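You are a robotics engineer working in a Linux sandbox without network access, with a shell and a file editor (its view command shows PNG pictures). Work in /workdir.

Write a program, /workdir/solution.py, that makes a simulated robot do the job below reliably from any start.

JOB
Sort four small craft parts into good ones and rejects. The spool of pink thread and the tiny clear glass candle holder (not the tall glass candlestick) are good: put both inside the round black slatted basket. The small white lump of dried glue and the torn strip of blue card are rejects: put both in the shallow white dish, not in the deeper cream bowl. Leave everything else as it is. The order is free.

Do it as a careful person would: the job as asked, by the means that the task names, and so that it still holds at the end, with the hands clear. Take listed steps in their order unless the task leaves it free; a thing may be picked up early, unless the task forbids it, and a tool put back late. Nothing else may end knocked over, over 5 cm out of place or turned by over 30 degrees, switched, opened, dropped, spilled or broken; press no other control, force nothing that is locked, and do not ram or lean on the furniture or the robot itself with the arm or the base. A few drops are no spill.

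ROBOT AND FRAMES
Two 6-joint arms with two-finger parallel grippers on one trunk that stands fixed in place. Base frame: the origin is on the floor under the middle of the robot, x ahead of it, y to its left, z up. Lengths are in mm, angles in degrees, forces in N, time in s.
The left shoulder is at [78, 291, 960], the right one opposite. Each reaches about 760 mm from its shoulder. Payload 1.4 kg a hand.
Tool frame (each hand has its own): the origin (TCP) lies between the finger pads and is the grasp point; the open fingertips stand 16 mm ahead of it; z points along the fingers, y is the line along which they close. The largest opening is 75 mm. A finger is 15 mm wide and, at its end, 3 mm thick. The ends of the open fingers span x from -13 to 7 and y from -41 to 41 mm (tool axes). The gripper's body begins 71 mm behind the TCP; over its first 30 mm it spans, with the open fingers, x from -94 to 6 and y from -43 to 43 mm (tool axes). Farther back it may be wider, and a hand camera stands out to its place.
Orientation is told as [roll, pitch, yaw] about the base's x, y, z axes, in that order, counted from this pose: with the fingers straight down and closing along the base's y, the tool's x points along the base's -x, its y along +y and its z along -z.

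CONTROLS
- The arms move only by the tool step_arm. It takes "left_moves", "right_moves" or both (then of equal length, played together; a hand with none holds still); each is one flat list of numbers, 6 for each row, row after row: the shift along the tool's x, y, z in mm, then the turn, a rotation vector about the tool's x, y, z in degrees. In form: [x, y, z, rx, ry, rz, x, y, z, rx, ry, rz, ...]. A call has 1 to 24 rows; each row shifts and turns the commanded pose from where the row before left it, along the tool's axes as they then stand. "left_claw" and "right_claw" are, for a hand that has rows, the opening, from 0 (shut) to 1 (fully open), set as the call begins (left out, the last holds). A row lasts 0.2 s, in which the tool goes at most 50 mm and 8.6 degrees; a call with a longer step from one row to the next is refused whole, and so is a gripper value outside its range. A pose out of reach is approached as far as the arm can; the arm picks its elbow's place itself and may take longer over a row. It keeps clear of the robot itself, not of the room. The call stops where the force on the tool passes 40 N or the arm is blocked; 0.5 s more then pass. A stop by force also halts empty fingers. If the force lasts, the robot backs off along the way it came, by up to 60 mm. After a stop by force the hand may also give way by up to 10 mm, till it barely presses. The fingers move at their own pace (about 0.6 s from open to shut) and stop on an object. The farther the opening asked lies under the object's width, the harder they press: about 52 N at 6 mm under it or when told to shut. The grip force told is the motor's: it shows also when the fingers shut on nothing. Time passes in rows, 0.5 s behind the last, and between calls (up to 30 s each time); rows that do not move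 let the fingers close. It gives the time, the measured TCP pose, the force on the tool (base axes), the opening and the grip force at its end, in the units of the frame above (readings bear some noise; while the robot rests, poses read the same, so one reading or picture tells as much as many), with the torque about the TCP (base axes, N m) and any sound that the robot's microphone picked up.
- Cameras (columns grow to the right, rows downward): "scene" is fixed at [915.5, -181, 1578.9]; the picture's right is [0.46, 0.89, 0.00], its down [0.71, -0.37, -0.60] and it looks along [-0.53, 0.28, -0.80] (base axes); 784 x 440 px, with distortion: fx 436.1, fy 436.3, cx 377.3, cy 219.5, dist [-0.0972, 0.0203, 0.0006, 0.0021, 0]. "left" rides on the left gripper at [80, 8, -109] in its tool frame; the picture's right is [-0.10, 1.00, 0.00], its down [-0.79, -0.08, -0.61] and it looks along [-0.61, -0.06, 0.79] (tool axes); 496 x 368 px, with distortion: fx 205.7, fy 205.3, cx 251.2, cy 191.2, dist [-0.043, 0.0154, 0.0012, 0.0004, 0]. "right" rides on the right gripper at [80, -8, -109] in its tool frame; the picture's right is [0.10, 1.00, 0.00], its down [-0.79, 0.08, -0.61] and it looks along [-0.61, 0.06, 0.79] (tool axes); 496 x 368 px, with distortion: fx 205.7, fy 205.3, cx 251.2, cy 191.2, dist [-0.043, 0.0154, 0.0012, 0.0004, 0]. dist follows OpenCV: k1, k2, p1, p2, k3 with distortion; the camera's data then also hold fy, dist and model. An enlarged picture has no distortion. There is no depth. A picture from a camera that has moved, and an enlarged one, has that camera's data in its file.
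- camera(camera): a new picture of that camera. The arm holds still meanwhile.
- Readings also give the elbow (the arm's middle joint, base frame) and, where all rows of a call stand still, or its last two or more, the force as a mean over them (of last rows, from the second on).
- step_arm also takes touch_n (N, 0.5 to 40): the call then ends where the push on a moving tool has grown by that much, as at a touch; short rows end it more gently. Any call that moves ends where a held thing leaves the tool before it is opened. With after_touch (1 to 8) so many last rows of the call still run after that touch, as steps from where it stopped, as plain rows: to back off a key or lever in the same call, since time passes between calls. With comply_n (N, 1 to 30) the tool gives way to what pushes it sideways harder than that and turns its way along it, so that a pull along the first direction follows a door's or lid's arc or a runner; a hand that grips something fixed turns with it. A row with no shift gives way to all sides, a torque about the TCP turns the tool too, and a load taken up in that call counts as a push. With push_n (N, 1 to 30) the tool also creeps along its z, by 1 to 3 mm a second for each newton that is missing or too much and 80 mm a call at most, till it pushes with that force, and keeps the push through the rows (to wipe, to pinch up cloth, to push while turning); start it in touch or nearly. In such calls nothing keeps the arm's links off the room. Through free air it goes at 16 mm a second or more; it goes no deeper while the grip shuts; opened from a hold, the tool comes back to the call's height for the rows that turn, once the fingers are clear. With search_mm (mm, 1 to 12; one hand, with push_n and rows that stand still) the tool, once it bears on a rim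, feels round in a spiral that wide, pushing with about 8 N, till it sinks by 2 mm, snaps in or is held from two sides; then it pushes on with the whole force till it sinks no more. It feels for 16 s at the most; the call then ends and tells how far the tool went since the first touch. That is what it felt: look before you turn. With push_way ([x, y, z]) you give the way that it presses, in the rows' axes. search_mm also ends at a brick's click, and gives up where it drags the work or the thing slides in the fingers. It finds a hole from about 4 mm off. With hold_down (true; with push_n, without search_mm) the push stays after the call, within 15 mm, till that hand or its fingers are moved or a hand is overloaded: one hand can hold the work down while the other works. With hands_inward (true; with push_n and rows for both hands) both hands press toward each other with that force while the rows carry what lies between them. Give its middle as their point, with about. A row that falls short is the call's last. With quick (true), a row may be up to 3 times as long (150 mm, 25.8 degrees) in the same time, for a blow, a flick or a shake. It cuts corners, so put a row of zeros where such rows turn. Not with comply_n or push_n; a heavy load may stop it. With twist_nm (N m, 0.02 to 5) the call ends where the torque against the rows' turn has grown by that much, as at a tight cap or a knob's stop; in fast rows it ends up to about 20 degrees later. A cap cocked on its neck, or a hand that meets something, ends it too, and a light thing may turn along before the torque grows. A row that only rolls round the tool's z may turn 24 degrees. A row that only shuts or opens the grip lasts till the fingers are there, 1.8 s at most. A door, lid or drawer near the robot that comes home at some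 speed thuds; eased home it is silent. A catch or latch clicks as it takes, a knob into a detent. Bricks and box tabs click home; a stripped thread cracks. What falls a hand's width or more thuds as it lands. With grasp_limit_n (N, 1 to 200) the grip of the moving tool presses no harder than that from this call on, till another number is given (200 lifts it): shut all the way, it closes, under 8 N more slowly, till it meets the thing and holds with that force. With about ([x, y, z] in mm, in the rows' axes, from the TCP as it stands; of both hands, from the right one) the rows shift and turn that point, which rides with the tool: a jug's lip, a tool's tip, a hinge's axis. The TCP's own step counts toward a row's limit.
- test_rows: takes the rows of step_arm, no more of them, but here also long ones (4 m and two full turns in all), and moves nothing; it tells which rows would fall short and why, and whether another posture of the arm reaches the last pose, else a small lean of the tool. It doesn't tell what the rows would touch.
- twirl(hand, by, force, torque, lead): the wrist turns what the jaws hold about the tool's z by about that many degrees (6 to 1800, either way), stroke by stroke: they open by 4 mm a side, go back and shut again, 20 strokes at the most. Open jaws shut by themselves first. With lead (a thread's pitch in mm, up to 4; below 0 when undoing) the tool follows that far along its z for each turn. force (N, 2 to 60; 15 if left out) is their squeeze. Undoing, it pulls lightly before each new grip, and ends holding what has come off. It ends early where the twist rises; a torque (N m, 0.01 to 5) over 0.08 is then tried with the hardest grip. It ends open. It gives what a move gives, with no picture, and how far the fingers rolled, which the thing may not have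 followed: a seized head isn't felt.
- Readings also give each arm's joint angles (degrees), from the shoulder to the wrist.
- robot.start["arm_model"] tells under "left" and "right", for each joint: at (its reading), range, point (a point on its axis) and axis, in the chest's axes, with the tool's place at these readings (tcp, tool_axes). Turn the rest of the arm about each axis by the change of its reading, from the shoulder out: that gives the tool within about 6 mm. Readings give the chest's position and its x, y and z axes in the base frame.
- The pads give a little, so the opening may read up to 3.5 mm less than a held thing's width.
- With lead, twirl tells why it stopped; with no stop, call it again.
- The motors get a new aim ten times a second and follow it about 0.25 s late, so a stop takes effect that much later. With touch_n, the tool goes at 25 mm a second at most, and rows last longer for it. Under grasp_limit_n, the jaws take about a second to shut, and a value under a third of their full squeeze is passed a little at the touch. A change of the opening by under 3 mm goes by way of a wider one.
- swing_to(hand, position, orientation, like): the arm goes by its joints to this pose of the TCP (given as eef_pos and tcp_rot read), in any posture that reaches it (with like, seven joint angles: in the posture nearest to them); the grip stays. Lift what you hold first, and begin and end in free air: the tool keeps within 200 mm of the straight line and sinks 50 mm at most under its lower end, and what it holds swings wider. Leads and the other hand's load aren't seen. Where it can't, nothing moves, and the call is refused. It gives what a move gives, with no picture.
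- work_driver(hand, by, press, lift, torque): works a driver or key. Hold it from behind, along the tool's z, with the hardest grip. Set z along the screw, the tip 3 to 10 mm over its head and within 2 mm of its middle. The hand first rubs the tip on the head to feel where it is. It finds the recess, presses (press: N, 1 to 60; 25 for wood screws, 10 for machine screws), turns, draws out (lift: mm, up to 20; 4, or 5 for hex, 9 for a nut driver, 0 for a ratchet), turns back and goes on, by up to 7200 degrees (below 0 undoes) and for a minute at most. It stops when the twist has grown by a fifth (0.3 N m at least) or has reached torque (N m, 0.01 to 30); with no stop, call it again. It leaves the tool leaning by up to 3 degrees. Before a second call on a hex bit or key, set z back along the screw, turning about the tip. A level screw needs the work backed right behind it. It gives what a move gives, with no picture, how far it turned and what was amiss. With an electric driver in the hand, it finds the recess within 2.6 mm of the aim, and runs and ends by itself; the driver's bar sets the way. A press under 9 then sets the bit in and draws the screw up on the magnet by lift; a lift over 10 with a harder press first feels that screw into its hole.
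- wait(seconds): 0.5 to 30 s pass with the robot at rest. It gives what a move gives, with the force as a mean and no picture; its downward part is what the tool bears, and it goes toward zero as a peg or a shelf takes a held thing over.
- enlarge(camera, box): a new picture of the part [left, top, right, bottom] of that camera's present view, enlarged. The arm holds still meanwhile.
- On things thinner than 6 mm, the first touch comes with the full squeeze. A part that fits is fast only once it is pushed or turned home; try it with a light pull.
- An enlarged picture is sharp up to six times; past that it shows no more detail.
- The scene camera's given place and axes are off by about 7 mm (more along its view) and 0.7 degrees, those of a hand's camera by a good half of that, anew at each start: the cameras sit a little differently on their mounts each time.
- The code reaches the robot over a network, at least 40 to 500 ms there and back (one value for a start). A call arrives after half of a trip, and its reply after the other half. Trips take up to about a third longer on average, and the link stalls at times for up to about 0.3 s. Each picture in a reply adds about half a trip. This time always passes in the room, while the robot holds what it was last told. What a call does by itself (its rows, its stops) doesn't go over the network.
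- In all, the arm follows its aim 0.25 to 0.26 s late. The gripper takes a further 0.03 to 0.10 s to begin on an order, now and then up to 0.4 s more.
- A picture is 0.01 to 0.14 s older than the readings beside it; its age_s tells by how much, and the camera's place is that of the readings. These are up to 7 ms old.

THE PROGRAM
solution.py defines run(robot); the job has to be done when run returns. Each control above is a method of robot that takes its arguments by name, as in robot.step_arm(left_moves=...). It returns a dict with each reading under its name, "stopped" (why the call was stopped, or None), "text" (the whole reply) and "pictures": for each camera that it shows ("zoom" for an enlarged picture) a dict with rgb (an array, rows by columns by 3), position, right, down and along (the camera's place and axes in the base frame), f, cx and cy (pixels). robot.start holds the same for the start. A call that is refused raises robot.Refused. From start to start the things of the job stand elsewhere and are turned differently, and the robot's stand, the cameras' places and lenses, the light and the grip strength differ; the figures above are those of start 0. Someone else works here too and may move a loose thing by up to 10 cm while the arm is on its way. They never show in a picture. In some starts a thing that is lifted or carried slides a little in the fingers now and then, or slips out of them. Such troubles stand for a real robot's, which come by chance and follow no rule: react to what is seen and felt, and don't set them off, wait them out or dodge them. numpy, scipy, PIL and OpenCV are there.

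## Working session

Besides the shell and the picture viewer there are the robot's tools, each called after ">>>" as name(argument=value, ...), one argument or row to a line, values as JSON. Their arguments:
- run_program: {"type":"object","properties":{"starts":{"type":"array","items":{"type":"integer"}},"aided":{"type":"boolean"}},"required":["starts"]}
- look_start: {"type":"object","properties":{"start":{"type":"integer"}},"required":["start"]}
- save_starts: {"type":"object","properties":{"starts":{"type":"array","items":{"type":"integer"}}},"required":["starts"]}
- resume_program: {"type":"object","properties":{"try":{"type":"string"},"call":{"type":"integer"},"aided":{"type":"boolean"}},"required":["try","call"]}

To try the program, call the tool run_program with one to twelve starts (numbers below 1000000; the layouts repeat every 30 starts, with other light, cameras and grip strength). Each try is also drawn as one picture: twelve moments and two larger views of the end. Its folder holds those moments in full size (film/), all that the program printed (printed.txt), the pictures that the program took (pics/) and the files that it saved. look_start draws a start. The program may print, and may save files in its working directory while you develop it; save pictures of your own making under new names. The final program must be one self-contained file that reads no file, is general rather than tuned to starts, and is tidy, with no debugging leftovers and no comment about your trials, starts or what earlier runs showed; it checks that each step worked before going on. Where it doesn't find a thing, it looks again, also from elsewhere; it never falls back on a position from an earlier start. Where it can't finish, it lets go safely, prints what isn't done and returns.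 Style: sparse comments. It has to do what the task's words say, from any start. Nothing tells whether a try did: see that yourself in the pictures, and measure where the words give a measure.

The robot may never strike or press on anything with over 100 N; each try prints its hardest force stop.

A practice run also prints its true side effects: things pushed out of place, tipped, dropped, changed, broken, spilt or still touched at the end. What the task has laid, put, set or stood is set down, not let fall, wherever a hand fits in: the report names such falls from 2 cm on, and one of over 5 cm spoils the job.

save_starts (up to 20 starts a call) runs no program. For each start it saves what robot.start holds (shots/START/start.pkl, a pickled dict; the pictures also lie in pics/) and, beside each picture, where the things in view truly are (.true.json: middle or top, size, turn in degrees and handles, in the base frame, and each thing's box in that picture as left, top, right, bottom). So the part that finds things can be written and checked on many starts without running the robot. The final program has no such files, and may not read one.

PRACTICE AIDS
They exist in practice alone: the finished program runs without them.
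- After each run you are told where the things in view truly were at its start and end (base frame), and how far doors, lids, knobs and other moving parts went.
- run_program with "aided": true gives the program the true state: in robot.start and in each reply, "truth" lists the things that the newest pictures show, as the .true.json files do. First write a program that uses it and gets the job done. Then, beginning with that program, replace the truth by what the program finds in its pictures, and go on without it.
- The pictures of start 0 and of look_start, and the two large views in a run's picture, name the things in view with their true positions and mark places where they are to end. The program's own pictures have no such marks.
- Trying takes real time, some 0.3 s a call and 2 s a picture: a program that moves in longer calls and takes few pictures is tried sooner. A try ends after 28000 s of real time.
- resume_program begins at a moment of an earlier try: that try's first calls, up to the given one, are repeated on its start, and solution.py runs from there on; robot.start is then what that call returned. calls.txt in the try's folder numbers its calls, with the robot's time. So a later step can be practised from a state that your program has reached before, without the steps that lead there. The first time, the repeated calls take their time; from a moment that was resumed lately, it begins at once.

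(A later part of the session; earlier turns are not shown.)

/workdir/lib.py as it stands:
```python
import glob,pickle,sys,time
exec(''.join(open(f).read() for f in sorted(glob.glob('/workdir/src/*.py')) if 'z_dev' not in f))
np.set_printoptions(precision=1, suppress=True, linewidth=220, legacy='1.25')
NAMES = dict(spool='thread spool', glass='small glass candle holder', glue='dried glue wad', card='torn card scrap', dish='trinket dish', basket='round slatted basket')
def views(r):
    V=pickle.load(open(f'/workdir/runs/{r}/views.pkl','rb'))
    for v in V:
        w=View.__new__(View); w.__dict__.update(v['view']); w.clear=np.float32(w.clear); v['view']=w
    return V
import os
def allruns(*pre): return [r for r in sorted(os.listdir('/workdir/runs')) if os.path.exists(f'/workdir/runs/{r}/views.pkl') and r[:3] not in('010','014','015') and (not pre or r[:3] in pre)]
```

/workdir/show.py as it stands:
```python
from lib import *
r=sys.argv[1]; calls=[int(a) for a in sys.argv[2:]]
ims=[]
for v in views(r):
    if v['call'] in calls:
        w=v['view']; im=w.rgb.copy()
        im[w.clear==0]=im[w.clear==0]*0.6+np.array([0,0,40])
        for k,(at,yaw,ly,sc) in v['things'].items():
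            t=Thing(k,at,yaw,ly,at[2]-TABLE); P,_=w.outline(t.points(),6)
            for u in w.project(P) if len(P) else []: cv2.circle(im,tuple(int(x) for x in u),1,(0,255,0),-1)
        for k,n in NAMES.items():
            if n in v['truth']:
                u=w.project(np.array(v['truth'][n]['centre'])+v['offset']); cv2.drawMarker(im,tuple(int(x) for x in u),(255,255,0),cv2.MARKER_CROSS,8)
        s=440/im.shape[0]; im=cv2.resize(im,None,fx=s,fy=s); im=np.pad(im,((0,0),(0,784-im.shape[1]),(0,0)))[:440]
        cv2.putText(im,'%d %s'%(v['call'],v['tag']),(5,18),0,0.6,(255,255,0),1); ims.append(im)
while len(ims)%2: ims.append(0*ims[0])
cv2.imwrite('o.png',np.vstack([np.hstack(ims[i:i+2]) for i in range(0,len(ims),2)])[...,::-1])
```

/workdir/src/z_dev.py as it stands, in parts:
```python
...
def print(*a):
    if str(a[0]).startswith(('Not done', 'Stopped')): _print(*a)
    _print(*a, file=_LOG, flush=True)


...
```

>>> run_program(
  starts=[3,5,15,19,24,27],
  aided=true,
)

```text
start 3: the program ran to its end; ended at 238 s after 152 calls; force stops 0; side effects: none; picture: runs/017_start3/film.png
truly, at the start (base frame, mm): thread spool middle [532.0, -126.0, 771.0], turned -67.0 degrees; round slatted basket middle [684.0, -102.0, 788.0], turned -44.0 degrees; small glass candle holder middle [558.0, -33.0, 764.0], turned -120.0 degrees; dried glue wad middle [380.0, -35.0, 756.0], turned -145.0 degrees; trinket dish middle [476.0, 131.0, 762.0], turned 138.0 degrees; torn card scrap middle [489.0, -40.0, 759.0], turned 146.0 degrees; ring light middle [549.0, 286.0, 955.0], turned -45.0 degrees; eraser middle [589.0, -196.0, 756.0], turned -45.0 degrees; ring light key middle [528.0, 274.0, 772.0], slid to -0.0 (shut 0.0, open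 2.0)
truly, at the end (base frame, mm): thread spool middle [714.0, -121.0, 775.0], turned -92.0 degrees; round slatted basket middle [684.0, -102.0, 788.0], turned -44.0 degrees; small glass candle holder middle [694.0, -90.0, 768.0], turned -125.0 degrees; dried glue wad middle [463.0, 112.0, 765.0], turned -91.0 degrees; trinket dish middle [475.0, 129.0, 762.0], turned 138.0 degrees; torn card scrap middle [476.0, 132.0, 767.0], turned 154.0 degrees; glued vase middle [290.0, 613.0, 802.0], turned -45.0 degrees; glue dish middle [176.0, 719.0, 763.0], turned -26.0 degrees; shallow plastic tub middle [309.0, 633.0, 777.0], turned -28.0 degrees; silver glitter jar lid middle [168.0, 834.0, 866.0], turned -45.0 degrees; flat glue brush middle [22.0, 810.0, 756.0], turned -53.0 degrees; silver glitter jar middle [168.0, 834.0, 811.0], turned -45.0 degrees; glue bottle lid middle [95.0, 894.0, 861.0], turned 105.0 degrees; plastic offcut middle [93.0, 851.0, 751.0], turned -38.0 degrees
truly, parts that move: ring light key slides from 0 (shut) to 2 (open) mm: -0 at the start, -0 to -0 on the way, -0 at the end

start 5: the program ran to its end; ended at 305 s after 156 calls; force stops 0; side effects: none; picture: runs/017_start5/film.png
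truly, at the start (base frame, mm): thread spool middle [400.0, -74.0, 771.0], turned -156.0 degrees; round slatted basket middle [653.0, -133.0, 788.0], turned 54.0 degrees; small glass candle holder middle [533.0, 24.0, 764.0], turned 17.0 degrees; dried glue wad middle [282.0, -15.0, 756.0], turned -125.0 degrees; trinket dish middle [395.0, 101.0, 762.0], turned 149.0 degrees; torn card scrap middle [467.0, -153.0, 759.0], turned -171.0 degrees; ring light middle [514.0, 251.0, 955.0], turned -45.0 degrees; ring light key middle [493.0, 238.0, 772.0], slid to -0.0 (shut 0.0, open 2.0); eraser middle [553.0, -231.0, 756.0], turned -45.0 degrees
truly, at the end (base frame, mm): thread spool middle [667.0, -107.0, 775.0], turned -162.0 degrees; round slatted basket middle [653.0, -133.0, 788.0], turned 54.0 degrees; small glass candle holder middle [661.0, -145.0, 768.0], turned -1.0 degrees; dried glue wad middle [397.0, 115.0, 772.0], turned 155.0 degrees; trinket dish middle [395.0, 101.0, 762.0], turned 149.0 degrees; torn card scrap middle [402.0, 95.0, 770.0], turned -135.0 degrees; glued vase middle [254.0, 578.0, 802.0], turned -45.0 degrees; shallow plastic tub middle [273.0, 598.0, 777.0], turned -28.0 degrees; silver glitter jar lid middle [133.0, 799.0, 866.0], turned -45.0 degrees; silver glitter jar middle [133.0, 799.0, 811.0], turned -45.0 degrees; flat glue brush middle [-14.0, 774.0, 756.0], turned -53.0 degrees; glue bottle lid middle [60.0, 858.0, 861.0], turned 105.0 degrees; tall glass candlestick middle [225.0, 825.0, 852.0], turned -35.0 degrees; glue bottle middle [60.0, 858.0, 807.0], turned 105.0 degrees; tripod clamp jaw middle [431.0, 758.0, 1029.0], slid to -0.3 (shut -2.0, open 20.0)
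truly, parts that move: ring light key slides from 0 (shut) to 2 (open) mm: -0 at the start, -0 to -0 on the way, -0 at the end; tripod clamp jaw slides from -2 (shut) to 20 (open) mm: -0.3 at the start, -0.3 to -0.3 on the way, -0.3 at the end

start 15: the program ran to its end; ended at 610 s after 373 calls; force stops 0; side effects: none; picture: runs/017_start15/film.png
truly, at the start (base frame, mm): thread spool middle [570.0, -126.0, 771.0], turned 106.0 degrees; round slatted basket middle [700.0, -202.0, 788.0], turned 117.0 degrees; small glass candle holder middle [417.0, 13.0, 764.0], turned -118.0 degrees; dried glue wad middle [329.0, 29.0, 756.0], turned 161.0 degrees; trinket dish middle [564.0, 12.0, 762.0], turned -138.0 degrees; torn card scrap middle [347.0, -91.0, 759.0], turned 142.0 degrees; ring light middle [549.0, 215.0, 955.0], turned -45.0 degrees; ring light key middle [528.0, 203.0, 772.0], slid to -0.0 (shut 0.0, open 2.0); eraser middle [589.0, -267.0, 756.0], turned -45.0 degrees
truly, at the end (base frame, mm): thread spool middle [726.0, -173.0, 775.0], turned 118.0 degrees; round slatted basket middle [700.0, -202.0, 788.0], turned 117.0 degrees; small glass candle holder middle [719.0, -212.0, 768.0], turned -154.0 degrees; dried glue wad middle [553.0, 0.0, 764.0], turned 92.0 degrees; trinket dish middle [563.0, 11.0, 762.0], turned -139.0 degrees; torn card scrap middle [573.0, 16.0, 766.0], turned 117.0 degrees; glued vase middle [290.0, 542.0, 802.0], turned -45.0 degrees; glue dish middle [176.0, 648.0, 763.0], turned -26.0 degrees; silver glitter jar lid middle [168.0, 764.0, 866.0], turned -45.0 degrees; shallow plastic tub middle [309.0, 562.0, 777.0], turned -28.0 degrees; flat glue brush middle [22.0, 739.0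, 756.0], turned -53.0 degrees; silver glitter jar middle [168.0, 764.0, 811.0], turned -45.0 degrees; glue bottle lid middle [95.0, 823.0, 861.0], turned 105.0 degrees; glue bottle middle [95.0, 823.0, 807.0], turned 105.0 degrees; tall glass candlestick middle [260.0, 790.0, 852.0], turned -35.0 degrees
truly, parts that move: ring light key slides from 0 (shut) to 2 (open) mm: -0 at the start, -0 to -0 on the way, -0 at the end
  return _methods._mean(a, axis=axis, dtype=dtype,
  ret = ret.dtype.type(ret / rcount)

start 19: the program ran to its end; ended at 314 s after 194 calls; force stops 0; side effects: small glass candle holder was let fall 2 cm into its place; picture: runs/017_start19/film.png
truly, at the start (base frame, mm): thread spool middle [479.0, 33.0, 771.0], turned -93.0 degrees; round slatted basket middle [730.0, 2.0, 788.0], turned -45.0 degrees; small glass candle holder middle [540.0, -18.0, 764.0], turned -52.0 degrees; dried glue wad middle [371.0, 93.0, 756.0], turned -23.0 degrees; trinket dish middle [474.0, 185.0, 762.0], turned -138.0 degrees; torn card scrap middle [490.0, -66.0, 759.0], turned -178.0 degrees; ring light middle [585.0, 321.0, 955.0], turned -45.0 degrees; ring light key middle [564.0, 309.0, 772.0], slid to -0.0 (shut 0.0, open 2.0)
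truly, at the end (base frame, mm): thread spool middle [697.0, 19.0, 768.0], turned 170.0 degrees; round slatted basket middle [730.0, 2.0, 788.0], turned -45.0 degrees; small glass candle holder middle [746.0, -5.0, 768.0], turned -47.0 degrees; dried glue wad middle [456.0, 199.0, 767.0], turned -116.0 degrees; trinket dish middle [473.0, 183.0, 762.0], turned -139.0 degrees; torn card scrap middle [475.0, 181.0, 769.0], turned -127.0 degrees; shallow plastic tub middle [344.0, 668.0, 777.0], turned -28.0 degrees
truly, parts that move: ring light key slides from 0 (shut) to 2 (open) mm: -0 at the start, -0 to -0 on the way, -0 at the end

start 24: the program ran to its end; ended at 339 s after 192 calls; force stops 0; side effects: small glass candle holder was let fall 3 cm into its place; picture: runs/017_start24/film.png
truly, at the start (base frame, mm): thread spool middle [682.0, 11.0, 771.0], turned -100.0 degrees; round slatted basket middle [793.0, -120.0, 788.0], turned 146.0 degrees; small glass candle holder middle [453.0, 50.0, 764.0], turned -142.0 degrees; dried glue wad middle [428.0, 150.0, 756.0], turned -149.0 degrees; trinket dish middle [617.0, 115.0, 762.0], turned -45.0 degrees; torn card scrap middle [595.0, -64.0, 759.0], turned 15.0 degrees; ring light middle [620.0, 286.0, 955.0], turned -45.0 degrees
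truly, at the end (base frame, mm): thread spool middle [770.0, -141.0, 775.0], turned -140.0 degrees; round slatted basket middle [793.0, -120.0, 788.0], turned 146.0 degrees; small glass candle holder middle [789.0, -109.0, 768.0], turned -171.0 degrees; dried glue wad middle [610.0, 122.0, 765.0], turned -83.0 degrees; trinket dish middle [617.0, 115.0, 762.0], turned -45.0 degrees; torn card scrap middle [614.0, 98.0, 770.0], turned 46.0 degrees; glue dish middle [246.0, 719.0, 763.0], turned -26.0 degrees; glued vase middle [361.0, 613.0, 802.0], turned -45.0 degrees; flat glue brush middle [93.0, 810.0, 756.0], turned -53.0 degrees; silver glitter jar lid middle [239.0, 834.0, 866.0], turned -45.0 degrees; shallow plastic tub middle [379.0, 633.0, 777.0], turned -28.0 degrees; silver glitter jar middle [239.0, 834.0, 811.0], turned -45.0 degrees; glue bottle lid middle [166.0, 894.0, 861.0], turned 105.0 degrees
truly, parts that move: ring light key slides from 0 (shut) to 2 (open) mm: -0 at the start, -0 to -0 on the way, -0 at the end

start 27: the program ran to its end; ended at 257 s after 148 calls; force stops 0; side effects: none; picture: runs/017_start27/film.png
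truly, at the start (base frame, mm): thread spool middle [649.0, -148.0, 771.0], turned 67.0 degrees; round slatted basket middle [730.0, -69.0, 788.0], turned -45.0 degrees; small glass candle holder middle [440.0, -96.0, 764.0], turned 57.0 degrees; dried glue wad middle [408.0, 5.0, 756.0], turned -69.0 degrees; trinket dish middle [590.0, 60.0, 762.0], turned 32.0 degrees; torn card scrap middle [506.0, -123.0, 759.0], turned -42.0 degrees; ring light middle [585.0, 251.0, 955.0], turned -45.0 degrees; ring light key middle [563.0, 239.0, 772.0], slid to -0.0 (shut 0.0, open 2.0); eraser middle [624.0, -231.0, 756.0], turned -45.0 degrees
truly, at the end (base frame, mm): thread spool middle [709.0, -76.0, 775.0], turned 66.0 degrees; round slatted basket middle [729.0, -68.0, 788.0], turned -45.0 degrees; small glass candle holder middle [744.0, -53.0, 768.0], turned 45.0 degrees; dried glue wad middle [594.0, 43.0, 766.0], turned -78.0 degrees; trinket dish middle [590.0, 60.0, 762.0], turned 32.0 degrees; torn card scrap middle [589.0, 61.0, 769.0], turned 32.0 degrees; glue dish middle [211.0, 684.0, 763.0], turned -26.0 degrees; glued vase middle [325.0, 578.0, 802.0], turned -45.0 degrees; silver glitter jar lid middle [203.0, 799.0, 866.0], turned -45.0 degrees; flat glue brush middle [57.0, 774.0, 756.0], turned -53.0 degrees; shallow plastic tub middle [344.0, 598.0, 777.0], turned -28.0 degrees; silver glitter jar middle [203.0, 799.0, 811.0], turned -45.0 degrees; glue bottle lid middle [130.0, 858.0, 861.0], turned 105.0 degrees; glue bottle middle [130.0, 858.0, 807.0], turned 105.0 degrees; tall glass candlestick middle [296.0, 825.0, 852.0], turned -35.0 degrees
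truly, parts that move: ring light key slides from 0 (shut) to 2 (open) mm: -0 at the start, -0 to -0 on the way, -0 at the end
```

```bash
cd /workdir && python3 brief.py 017
```

```text
017_start3 
   GLASS s0.88(1,2) s0.86(-1,0) g30.1 f0 f0 
   SPOOL mv:spool(-48,19,0)#45 s0.71(-2,0) s0.79(-1,0) s0.80(-1,0) g27.0 f1 f1 
   CARD s0.83(0,2) s0.83(0,3) g16.7 f10 f10 
   GLUE s1.10(0,1) s0.97(2,-3) g36.8 f19 f20 mv:wad(4,7,-12)#140 mv:card(3,7,-3)#140
017_start5 
   GLASS s0.82(1,3) s0.85(2,2) g30.8 f1 f1 mv:glass(0,-1,-4)#40 
   SPOOL s0.89(-1,0) s0.78(-3,-1) g26.5 f1 f1 
   CARD mv:card(31,-24,0)#84 mv:card(19,-16,0)#85 s0.62(2,1) s0.83(0,1) s0.81(0,1) g16.8 f8 f8 mv:card(-4,5,-6)#109 
   GLUE s0.73(0,-2) s0.78(1,-3) g36.6 f20 f20 mv:wad(-5,12,-11)#144
017_start15 
   GLASS s0.86(-1,0) s0.89(0,0) g31.1 f1 f1 
   SPOOL s0.85(0,0) s0.77(0,-1) g26.3 f2 f2 mv:spool(7,1,-4)#65 ! not inside spool none survey over over over over over over 
   CARD s0.82(-2,-2) s0.77(0,-1) !failed#103 gap75.0 ! not inside card none survey 
   CARD s0.83(-6,0) s0.83(0,-1) !failed#128 gap75.0 ! not inside card none survey 
   CARD s0.83(-6,0) s0.79(-3,0) !failed#152 gap75.0 ! not inside card none 
   GLUE s0.86(-4,3) s0.91(-2,4) mv:wad(-10,1,0)#170 g35.3 f2 f2 mv:wad(-1,1,-6)#182 ! not inside spool none survey survey 
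   CARD s0.87(-1,-3) s0.78(0,-4) !failed#217 gap75.0 ! not inside card none survey 
   CARD s0.86(-6,-2) s0.85(-1,-2) !failed#241 gap75.0 ! not inside card none survey 
   CARD s0.85(-5,-4) s0.85(-1,-5) !failed#265 gap75.0 ! not inside card none ! not inside spool none survey survey 
   CARD s0.87(-5,-4) s0.83(-1,-3) !failed#298 gap75.0 ! not inside card none survey 
   CARD s0.86(-5,-4) s0.84(-1,-3) !failed#324 gap74.5 ! not inside card none survey 
   CARD s0.83(-4,-3) s0.83(-1,-2) g17.1 f21 f21 mv:card(8,6,-17)#356 mv:card(9,5,-7)#357 ! not inside spool none survey
017_start19 ! follow #18 hand ['basket 1.50 at [725.  -4.] yaw 0 err [-1.9 -4.5]', 'dish 1.04 at [473. 189.] yaw 0 err [1.9 4.5]'] over 
   GLASS s0.99(-4,1) s0.98(-5,-1) g30.7 f30 f28 mv:glass(10,4,-27)#44 
   SPOOL s0.85(-4,2) mv:spool(65,-17,0)#57 s0.83(-6,0) s0.89(-3,0) s0.75(-2,1) g27.0 f20 f21 mv:spool(-9,29,-29)#84 
   CARD s0.82(-6,2) s0.80(-6,3) g15.9 f10 STOP#107left !putback#108 gap0.0 ! not inside card none survey 
   CARD s0.86(-1,3) s0.84(0,3) g16.5 f13 f14 mv:card(-6,2,-5)#149 
   GLUE s1.01(0,0) s1.04(0,1) g36.0 f10 f10 mv:card(-2,2,3)#179 mv:wad(4,0,-6)#182
017_start24 
   GLASS s0.98(-3,5) s0.97(-8,3) g30.3 f40 f40 mv:glass(16,4,-41)#32 
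   SPOOL s0.85(-4,0) s0.74(-3,-3) mv:spool(4,-4,1)#50 g26.2 f40 f41 mv:spool(4,11,-44)#63 
   CARD s0.85(-2,2) s0.80(-3,0) g15.0 f14 STOP#86left !putback#87 gap0.0 ! not inside card none survey 
   CARD s0.74(-1,1) s0.62(-3,0) g17.0 f15 STOP#114left !putback#115 gap0.3 
   GLUE s1.14(0,0) s0.82(-27,-1) s1.14(-3,0) s1.14(0,1) ! lost none (close 0.32) !failed#144 gap75.1 ! not inside glue none survey over 
   GLUE s1.13(-6,4) s1.12(-10,5) g40.1 f22 f22 mv:wad(0,14,-22)#180 mv:card(4,-2,0)#180
017_start27 
   GLASS s0.84(-3,-1) s0.73(-2,0) g30.4 f12 f12 mv:glass(4,2,-12)#36 
   SPOOL s0.79(0,-1) s0.63(5,-3) g26.8 f8 f9 
   CARD s0.83(0,4) s0.82(1,1) mv:card(3,3,0)#91 g16.8 f11 f13 mv:card(-4,1,-5)#103 
   GLUE s1.11(-2,-2) s1.12(-3,-2) g36.8 f22 f22 mv:wad(13,5,-16)#136 mv:card(-5,5,-1)#136
```

```bash
cd /workdir && grep -n -A14 "PICK card" runs/017_start15/dev.txt | head -40 | cut -c1-220; echo ...; tail -42 runs/017_start15/dev.txt | head -24 | cut -c1-220;  echo =====; grep -A60 "PICK card" runs/017_start24/dev.txt | cut -c1-220 | head -70; python3 -c "
from lib import *
print([(v['call'],v['tag']) for v in views('017_start15') if v['tag']!='sight'][:30])
print([(v['call'],v['tag']) for v in views('017_start24') if v['tag']!='sight'])"
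```

```text
65:PICK card 152.6 card 0.81 at [337. -92.] yaw 146 err [-0.9 -1.4] eyaw 4
66-  plan tilt 3 yaw -9 roll -68 gap 42 r 346 skew 0
67-  look #91 [] twist [-0.8 -0.  -0.1] shift [-1.7 -1.8 -1.3] mounts 8
68-  spot card 0.82 at [336. -93.] yaw 143 err [-2.1 -2.2] eyaw 1 (close 0.82)
69-  plan tilt 3 yaw -9 roll -71 gap 42 r 344 skew 0
70-  look #95 ['dish'] twist [-0.2 -1.  -0.3] shift [-1.  -1.8  1.1] mounts 8
71-  spot card 0.77 at [338. -92.] yaw 143 err [-0.3 -1. ] eyaw 1 (close 0.77)
72-  plan tilt 3 yaw -9 roll -71 gap 42 r 346 skew 0
73-  down    #99 tips 0.8 cmd [ 4.8 -1.5 -7.7] F [-3.6 -1.   3.5] gap 42.0 0.1 obj(tool) [0.1 2.7 9.1] z 759.0 tilt 0
74-  shut    #100 tips 0.7 cmd [ 1.8 -3.3 -7.4] F [-2.2 -1.2  4.5] gap 27.4 3.2 obj(tool) [ 1.4 -0.6  8.6] z 759.0 tilt 0
75-  ! failed #103 tips 57.5 cmd [3.3 1.9 3.2] F [-1.1 -0.7 -1.6] gap 75.0 0.1 obj(tool) [ 8.8  2.6 65.3] z 759.0 tilt 0
76-! not inside card none
77-SURVEY ['card']
78-  sight card 0.80 at [337. -92.] yaw 144 err [-0.8 -1.1] eyaw 2
79-  sight card 0.81 at [337. -92.] yaw 146 err [-0.8 -1. ] eyaw 4
--
82:PICK card 191.1 card 0.81 at [337. -92.] yaw 146 err [-0.8 -1. ] eyaw 4
83-  plan tilt 3 yaw -9 roll -68 gap 42 r 346 skew 0
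84-  look #115 ['dish'] twist [ 1.3 -0.9 -0.9] shift [-6.5 -4.4 -0.1] mounts 9
85-  spot card 0.83 at [332. -92.] yaw 143 err [-6.9 -0.6] eyaw 1 (close 0.83)
86-  plan tilt 3 yaw -9 roll -72 gap 42 r 342 skew 0
87-  look #119 ['dish'] twist [-0.2 -0.9 -0.8] shift [-2.1 -2.1  1.7] mounts 9
88-  spot card 0.83 at [337. -93.] yaw 143 err [-0.7 -1.6] eyaw 1 (close 0.83)
89-  plan tilt 3 yaw -9 roll -71 gap 42 r 346 skew 0
90-  down    #124 tips 1.1 cmd [ -0.5  -2.4 -11.5] F [-1.7 -0.5  6.7] gap 42.0 0.0 obj(tool) [0.5 2.3 9.2] z 759.0 tilt 0
91-  shut    #125 tips 0.7 cmd [ -2.5  -4.9 -11.3] F [ 0.2 -0.7  6.5] gap 30.8 5.1 obj(tool) [ 0.5 -1.1  8.9] z 759.0 tilt 0
92-  ! failed #128 tips 56.5 cmd [3.8 2.3 4.6] F [-0.6 -0.2 -2.6] gap 75.0 0.1 obj(tool) [ 7.6 13.2 64.9] z 759.0 tilt 0
93-! not inside card none
94-SURVEY ['card']
95-  sight card 0.80 at [337. -92.] yaw 144 err [-0.8 -1.2] eyaw 2
96-  sight card 0.82 at [337. -92.] yaw 146 err [-0.8 -1. ] eyaw 4
--
99:PICK card 233.0 card 0.82 at [337. -92.] yaw 146 err [-0.8 -1. ] eyaw 4
100-  plan tilt 3 yaw -9 roll -68 gap 42 r 346 skew 0
101-  look #140 ['dish'] twist [ 1.4 -0.6 -1. ] shift [-6.4 -4.2  0.8] mounts 10
102-  spot card 0.83 at [332. -92.] yaw 140 err [-6.8 -0.5] eyaw -2 (close 0.83)
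103-  plan tilt 3 yaw -9 roll -69 gap 42 r 342 skew 6
104-  look #144 ['dish'] twist [-0.2 -0.8 -0.9] shift [-2.9 -2.4  2.6] mounts 10
105-  spot card 0.79 at [335. -92.] yaw 143 err [-3.  -0.7] eyaw 1 (close 0.79)
106-  plan tilt 3 yaw -9 roll -71 gap 42 r 344 skew 0
...
  sight card 0.81 at [338. -92.] yaw 146 err [-0.4 -1.8] eyaw 4
PICK card 503.8 card 0.81 at [338. -92.] yaw 144 err [-0.2 -1.5] eyaw 2
  plan tilt 3 yaw -9 roll -70 gap 42 r 347 skew 0
  look #310 ['dish'] twist [ 1.  -0.7 -0.3] shift [-6.8 -5.7  2.5] mounts 15
  spot card 0.86 at [333. -95.] yaw 143 err [-5.9 -4.9] eyaw 1 (close 0.86)
  plan tilt 3 yaw -9 roll -71 gap 42 r 340 skew 0
  look #314 ['dish'] twist [-0.2 -0.8 -0.3] shift [-2.  -3.3  2.8] mounts 15
  spot card 0.84 at [337. -94.] yaw 143 err [-1.  -3.5] eyaw 1 (close 0.84)
  plan tilt 3 yaw -9 roll -71 gap 42 r 345 skew 0
  down    #318 tips 2.4 cmd [ 2.5 -2.6 -8.4] F [-3.7 -0.9  5. ] gap 41.7 0.1 obj(tool) [ 1.5  3.4 10.3] z 759.0 tilt 0
  shut    #319 tips 2.2 cmd [ 1.5 -2.2 -8.2] F [-3.1 -2.2  5.2] gap 25.2 3.4 obj(tool) [ 2.4  3.1 10. ] z 759.0 tilt 0
  ! failed #324 tips 101.4 cmd [2.5 1.9 4.1] F [-0.2 -0.6 -0.7] gap 74.5 0.2 obj(tool) [ 14.5   8.3 109.1] z 759.0 tilt 0
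! not inside card none
SURVEY ['card']
  sight card 0.80 at [335. -96.] yaw 147 err [-0.3 -1.5] eyaw 3
  sight card 0.80 at [335. -96.] yaw 147 err [-0.4 -1.7] eyaw 3
  sight card 0.80 at [335. -96.] yaw 147 err [-0.3 -1.5] eyaw 3
  sight card 0.80 at [335. -96.] yaw 147 err [-0.4 -1.7] eyaw 3
PICK card 547.4 card 0.80 at [335. -96.] yaw 147 err [-0.4 -1.7] eyaw 3
  plan tilt 3 yaw -9 roll -67 gap 42 r 342 skew 0
  look #336 ['dish'] twist [ 0.5 -0.8 -0.3] shift [-4.6 -4.7  1.9] mounts 16
  spot card 0.83 at [331. -98.] yaw 143 err [-4.2 -3.8] eyaw -1 (close 0.83)
  plan tilt 3 yaw -9 roll -71 gap 42 r 338 skew 0
  look #340 ['dish'] twist [-0.3 -0.9 -0.1] shift [-1.4 -3.3  2.1] mounts 16
=====
PICK card 126.9 card 0.82 at [605. -70.] yaw 16 err [0.9 0.6] eyaw 1
  plan tilt 29 yaw -3 roll -6 gap 42 r 591 skew 0
  look #73 ['basket', 'dish'] twist [-0.2 -3.3 -3.1] shift [-9.8  7.9  6.2] mounts 3
  spot card 0.85 at [601. -69.] yaw 13 err [-2.3  2. ] eyaw -2 (close 0.85)
  plan tilt 29 yaw -5 roll -9 gap 42 r 588 skew 0
  look #77 ['basket', 'dish'] twist [-0.3 -3.3 -3. ] shift [-8.9  6.2  6.6] mounts 3
  spot card 0.80 at [600. -70.] yaw 13 err [-3.   0.9] eyaw -2 (close 0.80)
  plan tilt 29 yaw -5 roll -9 gap 42 r 587 skew 0
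  down    #82 tips 1.9 cmd [ -3.5   1.8 -15.6] F [ 2.5 -0.7  4.3] gap 42.2 0.4 obj(tool) [-0.9 -1.4 12.5] z 759.0 tilt 0
  shut    #83 tips 3.6 cmd [ -7.8  -0.2 -17.3] F [-2.7 -1.4  3.6] gap 15.0 3.7 obj(tool) [ 3.3 -2.7 12. ] z 759.0 tilt 0
  picked  #85 tips 41.2 cmd [ 3.5  2.3 12.4] F [-0.7  0.1 -3.4] gap 15.0 2.9 obj(tool) [ 4.2 -2.2 13.3] z 795.0 tilt 1
  fall 14 [ 3.7 -8.6 -1.4 23.9  0. ]
  STOP call 86 stopped in row 8 (right hand): the held thing left the tool; the commanded pose is now the measured one
  ! putback #87 tips 69.4 cmd [0.5 0.1 0.5] F [-2.  -2.1 -0.5] gap 0.0 26.9 obj(tool) [46.  -9.7 61.9] z 759.0 tilt 0
! not inside card none
SURVEY ['card']
  sight card 0.84 at [630.  -4.] yaw 13 err [1.5 0. ] eyaw -1
  sight card 0.83 at [630.  -4.] yaw 13 err [ 0.9 -0.1] eyaw -1
  sight card 0.84 at [631.  -4.] yaw 13 err [1.9 0. ] eyaw -1
  sight card 0.84 at [630.  -4.] yaw 16 err [0.9 0. ] eyaw 2
PICK card 173.0 card 0.84 at [630.  -4.] yaw 16 err [0.9 0. ] eyaw 2
  plan tilt 39 yaw -8 roll -10 gap 42 r 642 skew 0
  look #101 ['basket', 'dish'] twist [ 0.6 -3.1 -3. ] shift [-10.6   8.3   6.8] mounts 4
  spot card 0.74 at [628.  -2.] yaw 13 err [-1.   1.7] eyaw -1 (close 0.74)
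  plan tilt 38 yaw -10 roll -12 gap 42 r 641 skew 0
  look #105 ['basket', 'dish'] twist [ 0.7 -3.5 -3. ] shift [-11.    4.8   6.6] mounts 4
  spot card 0.62 at [625.  -3.] yaw 13 err [-3.6  0.5] eyaw -1 (close 0.62)
  plan tilt 38 yaw -10 roll -13 gap 42 r 638 skew 0
  down    #110 tips 1.2 cmd [ -5.7   0.2 -18.9] F [-2.2 -1.7  1.8] gap 41.1 0.3 obj(tool) [-0.9 -2.7 12.5] z 759.0 tilt 0
  shut    #111 tips 1.3 cmd [ -7.9  -0.1 -18.9] F [0.2 0.  3.2] gap 17.0 6.0 obj(tool) [ 0.9 -2.4 11. ] z 759.0 tilt 1
  picked  #113 tips 46.6 cmd [-0.3  1.1  4.7] F [ 5.7  2.8 -1.9] gap 17.0 5.0 obj(tool) [ 2.  -0.2 10.7] z 804.0 tilt 2
  fall 15 [-0.3 12.   0.1 14.1  0. ]
  STOP call 114 stopped in row 10 (right hand): the held thing left the tool; the commanded pose is now the measured one
  ! putback #115 tips 82.6 cmd [-0.1  0.1  0.2] F [-2.3 -0.7 -0.3] gap 0.3 0.1 obj(tool) [58.7 17.7 51.9] z 770.0 tilt 119
  inside card card 0.87 at [618.  94.] yaw 40 err [-0.3  0.9] eyaw -10
PICK glue 223.5 glue 0.88 at [442. 143.] yaw 320 err [ 5.  -0.8] eyaw -1
  plan tilt 20 yaw -40 roll -59 gap 64 r 584 skew 30
  look #126 ['basket'] twist [ 1.4 -3.3 -2.1] shift [-9.5 10.7  5.1] mounts 5
  spot glue 1.14 at [437. 144.] yaw 323 err [0.7 0.9] eyaw 2 (close 1.14)
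  plan tilt 20 yaw -35 roll -57 gap 64 r 582 skew 30
  look #130 ['basket', 'dish'] twist [-2.  -2.8 -1.6] shift [-9.8  8.8 -9.4] mounts 5
  sight glue 0.82 at [409. 141.] yaw 333 err [-27.9  -1.7] eyaw 12
  spot glue 0.82 at [409. 141.] yaw 333 err [-27.9  -1.7] eyaw 12 (close 0.87)
  plan tilt 10 yaw -33 roll -72 gap 64 r 562 skew 10
  look #133 ['basket'] twist [ 0.6 -4.4 -1.2] shift [-5.6  8.5 -1.3] mounts 5
  spot glue 1.14 at [433. 143.] yaw 323 err [-3.3 -0.2] eyaw 2 (close 1.14)
  plan tilt 17 yaw -36 roll -70 gap 64 r 579 skew 20
  look #136 ['basket'] twist [ 1.8 -3.9 -1.5] shift [-6.8 10.3  2.2] mounts 5
  spot glue 1.14 at [437. 144.] yaw 320 err [0.4 1. ] eyaw -1 (close 1.14)
  plan tilt 20 yaw -41 roll -60 gap 64 r 582 skew 30
  look #140 ['basket', 'dish'] twist [-0.1 -5.8 -1.8] shift [-16.4  12.1 -15.8] mounts 5
! lost none (close 0.32)
  ! failed #144 tips 71.6 cmd [0.5 2.1 4.6] F [-0.3 -1.3 -0.4] gap 75.1 0.0 obj(tool) [50.7  3.4 66.3] z 756.0 tilt 19
! not inside glue none
SURVEY ['glue']
  sight glue 0.87 at [442. 143.] yaw 320 err [ 5.  -0.8] eyaw -1
OVER [381.2 158.7 750. ]
  look #155 ['dish'] twist [ 0.3 -4.5 -2.5] shift [ -1.9  12.5 -11.3] mounts 5
  sight glue 0.72 at [438. 139.] yaw 324 err [ 2.7 -4.2] eyaw 3
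PICK glue 279.6 glue 0.72 at [438. 139.] yaw 324 err [ 2.7 -4.2] eyaw 3
  plan tilt 15 yaw -42 roll -68 gap 64 r 579 skew 20
  look #157 ['basket'] twist [ 2.3 -5.6 -2.2] shift [-7.2 11.6 -4. ] mounts 6
  spot glue 1.13 at [430. 148.] yaw 323 err [-6.3  4.5] eyaw 2 (close 1.13)
  plan tilt 19 yaw -35 roll -58 gap 64 r 580 skew 30
  look #161 ['basket'] twist [ 1.9 -5.  -2.3] shift [-11.   15.2  -2.4] mounts 6
  spot glue 1.12 at [426. 149.] yaw 323 err [-10.8   5.7] eyaw 2 (close 1.12)
  plan tilt 19 yaw -35 roll -58 gap 64 r 578 skew 30
  down    #165 tips 1.9 cmd [ 0.7 -2.5 -8.6] F [-2.4 -1.9  1.9] gap 63.9 0.1 obj(tool) [-4.9 -6.  20.8] z 756.0 tilt 19
  shut    #166 tips -3.7 cmd [ 1.2 -1.4 -2.9] F [ 0.  -0.1 -0.3] gap 40.1 15.2 obj(tool) [-10.3  -4.7  16.5] z 757.0 tilt 18
  picked  #168 tips 33.8 cmd [ 2.8  3.2 12. ] F [ 1.9  3.1 -1.2] gap 40.1 14.5 obj(tool) [-9.  -5.5 16.5] z 794.0 tilt 19
[(9, 'hand'), (11, 'hand'), (12, 'close'), (15, 'hand'), (16, 'close'), (24, 'hand'), (40, 'inside'), (43, 'hand'), (44, 'close'), (47, 'hand'), (48, 'close'), (55, 'hand'), (71, 'inside'), (79, 'hand'), (81, 'hand'), (83, 'hand'), (85, 'hand'), (87, 'hand'), (89, 'hand'), (91, 'hand'), (92, 'close'), (95, 'hand'), (96, 'close'), (108, 'inside'), (115, 'hand'), (116, 'close'), (119, 'hand'), (120, 'close'), (133, 'inside'), (140, 'hand')]
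[(7, 'hand'), (9, 'hand'), (10, 'close'), (13, 'hand'), (14, 'close'), (23, 'hand'), (39, 'inside'), (42, 'hand'), (43, 'close'), (46, 'hand'), (47, 'close'), (54, 'hand'), (70, 'inside'), (73, 'hand'), (74, 'close'), (77, 'hand'), (78, 'close'), (95, 'inside'), (101, 'hand'), (102, 'close'), (105, 'hand'), (106, 'close'), (123, 'inside'), (126, 'hand'), (127, 'close'), (130, 'hand'), (131, 'close'), (133, 'hand'), (134, 'close'), (136, 'hand'), (137, 'close'), (140, 'hand'), (141, 'close'), (149, 'inside'), (155, 'hand'), (157, 'hand'), (158, 'close'), (161, 'hand'), (162, 'close'), (170, 'hand'), (187, 'inside'), (190, 'inside'), (191, 'inside')]
```

```bash
cd /workdir && python3 show.py 017_start24 123 126 130 140 155 161 && cp o.png o1.png && python3 show.py 017_start15 71 91 95 115 && cp o.png o2.png
```

```text
(no output)
```

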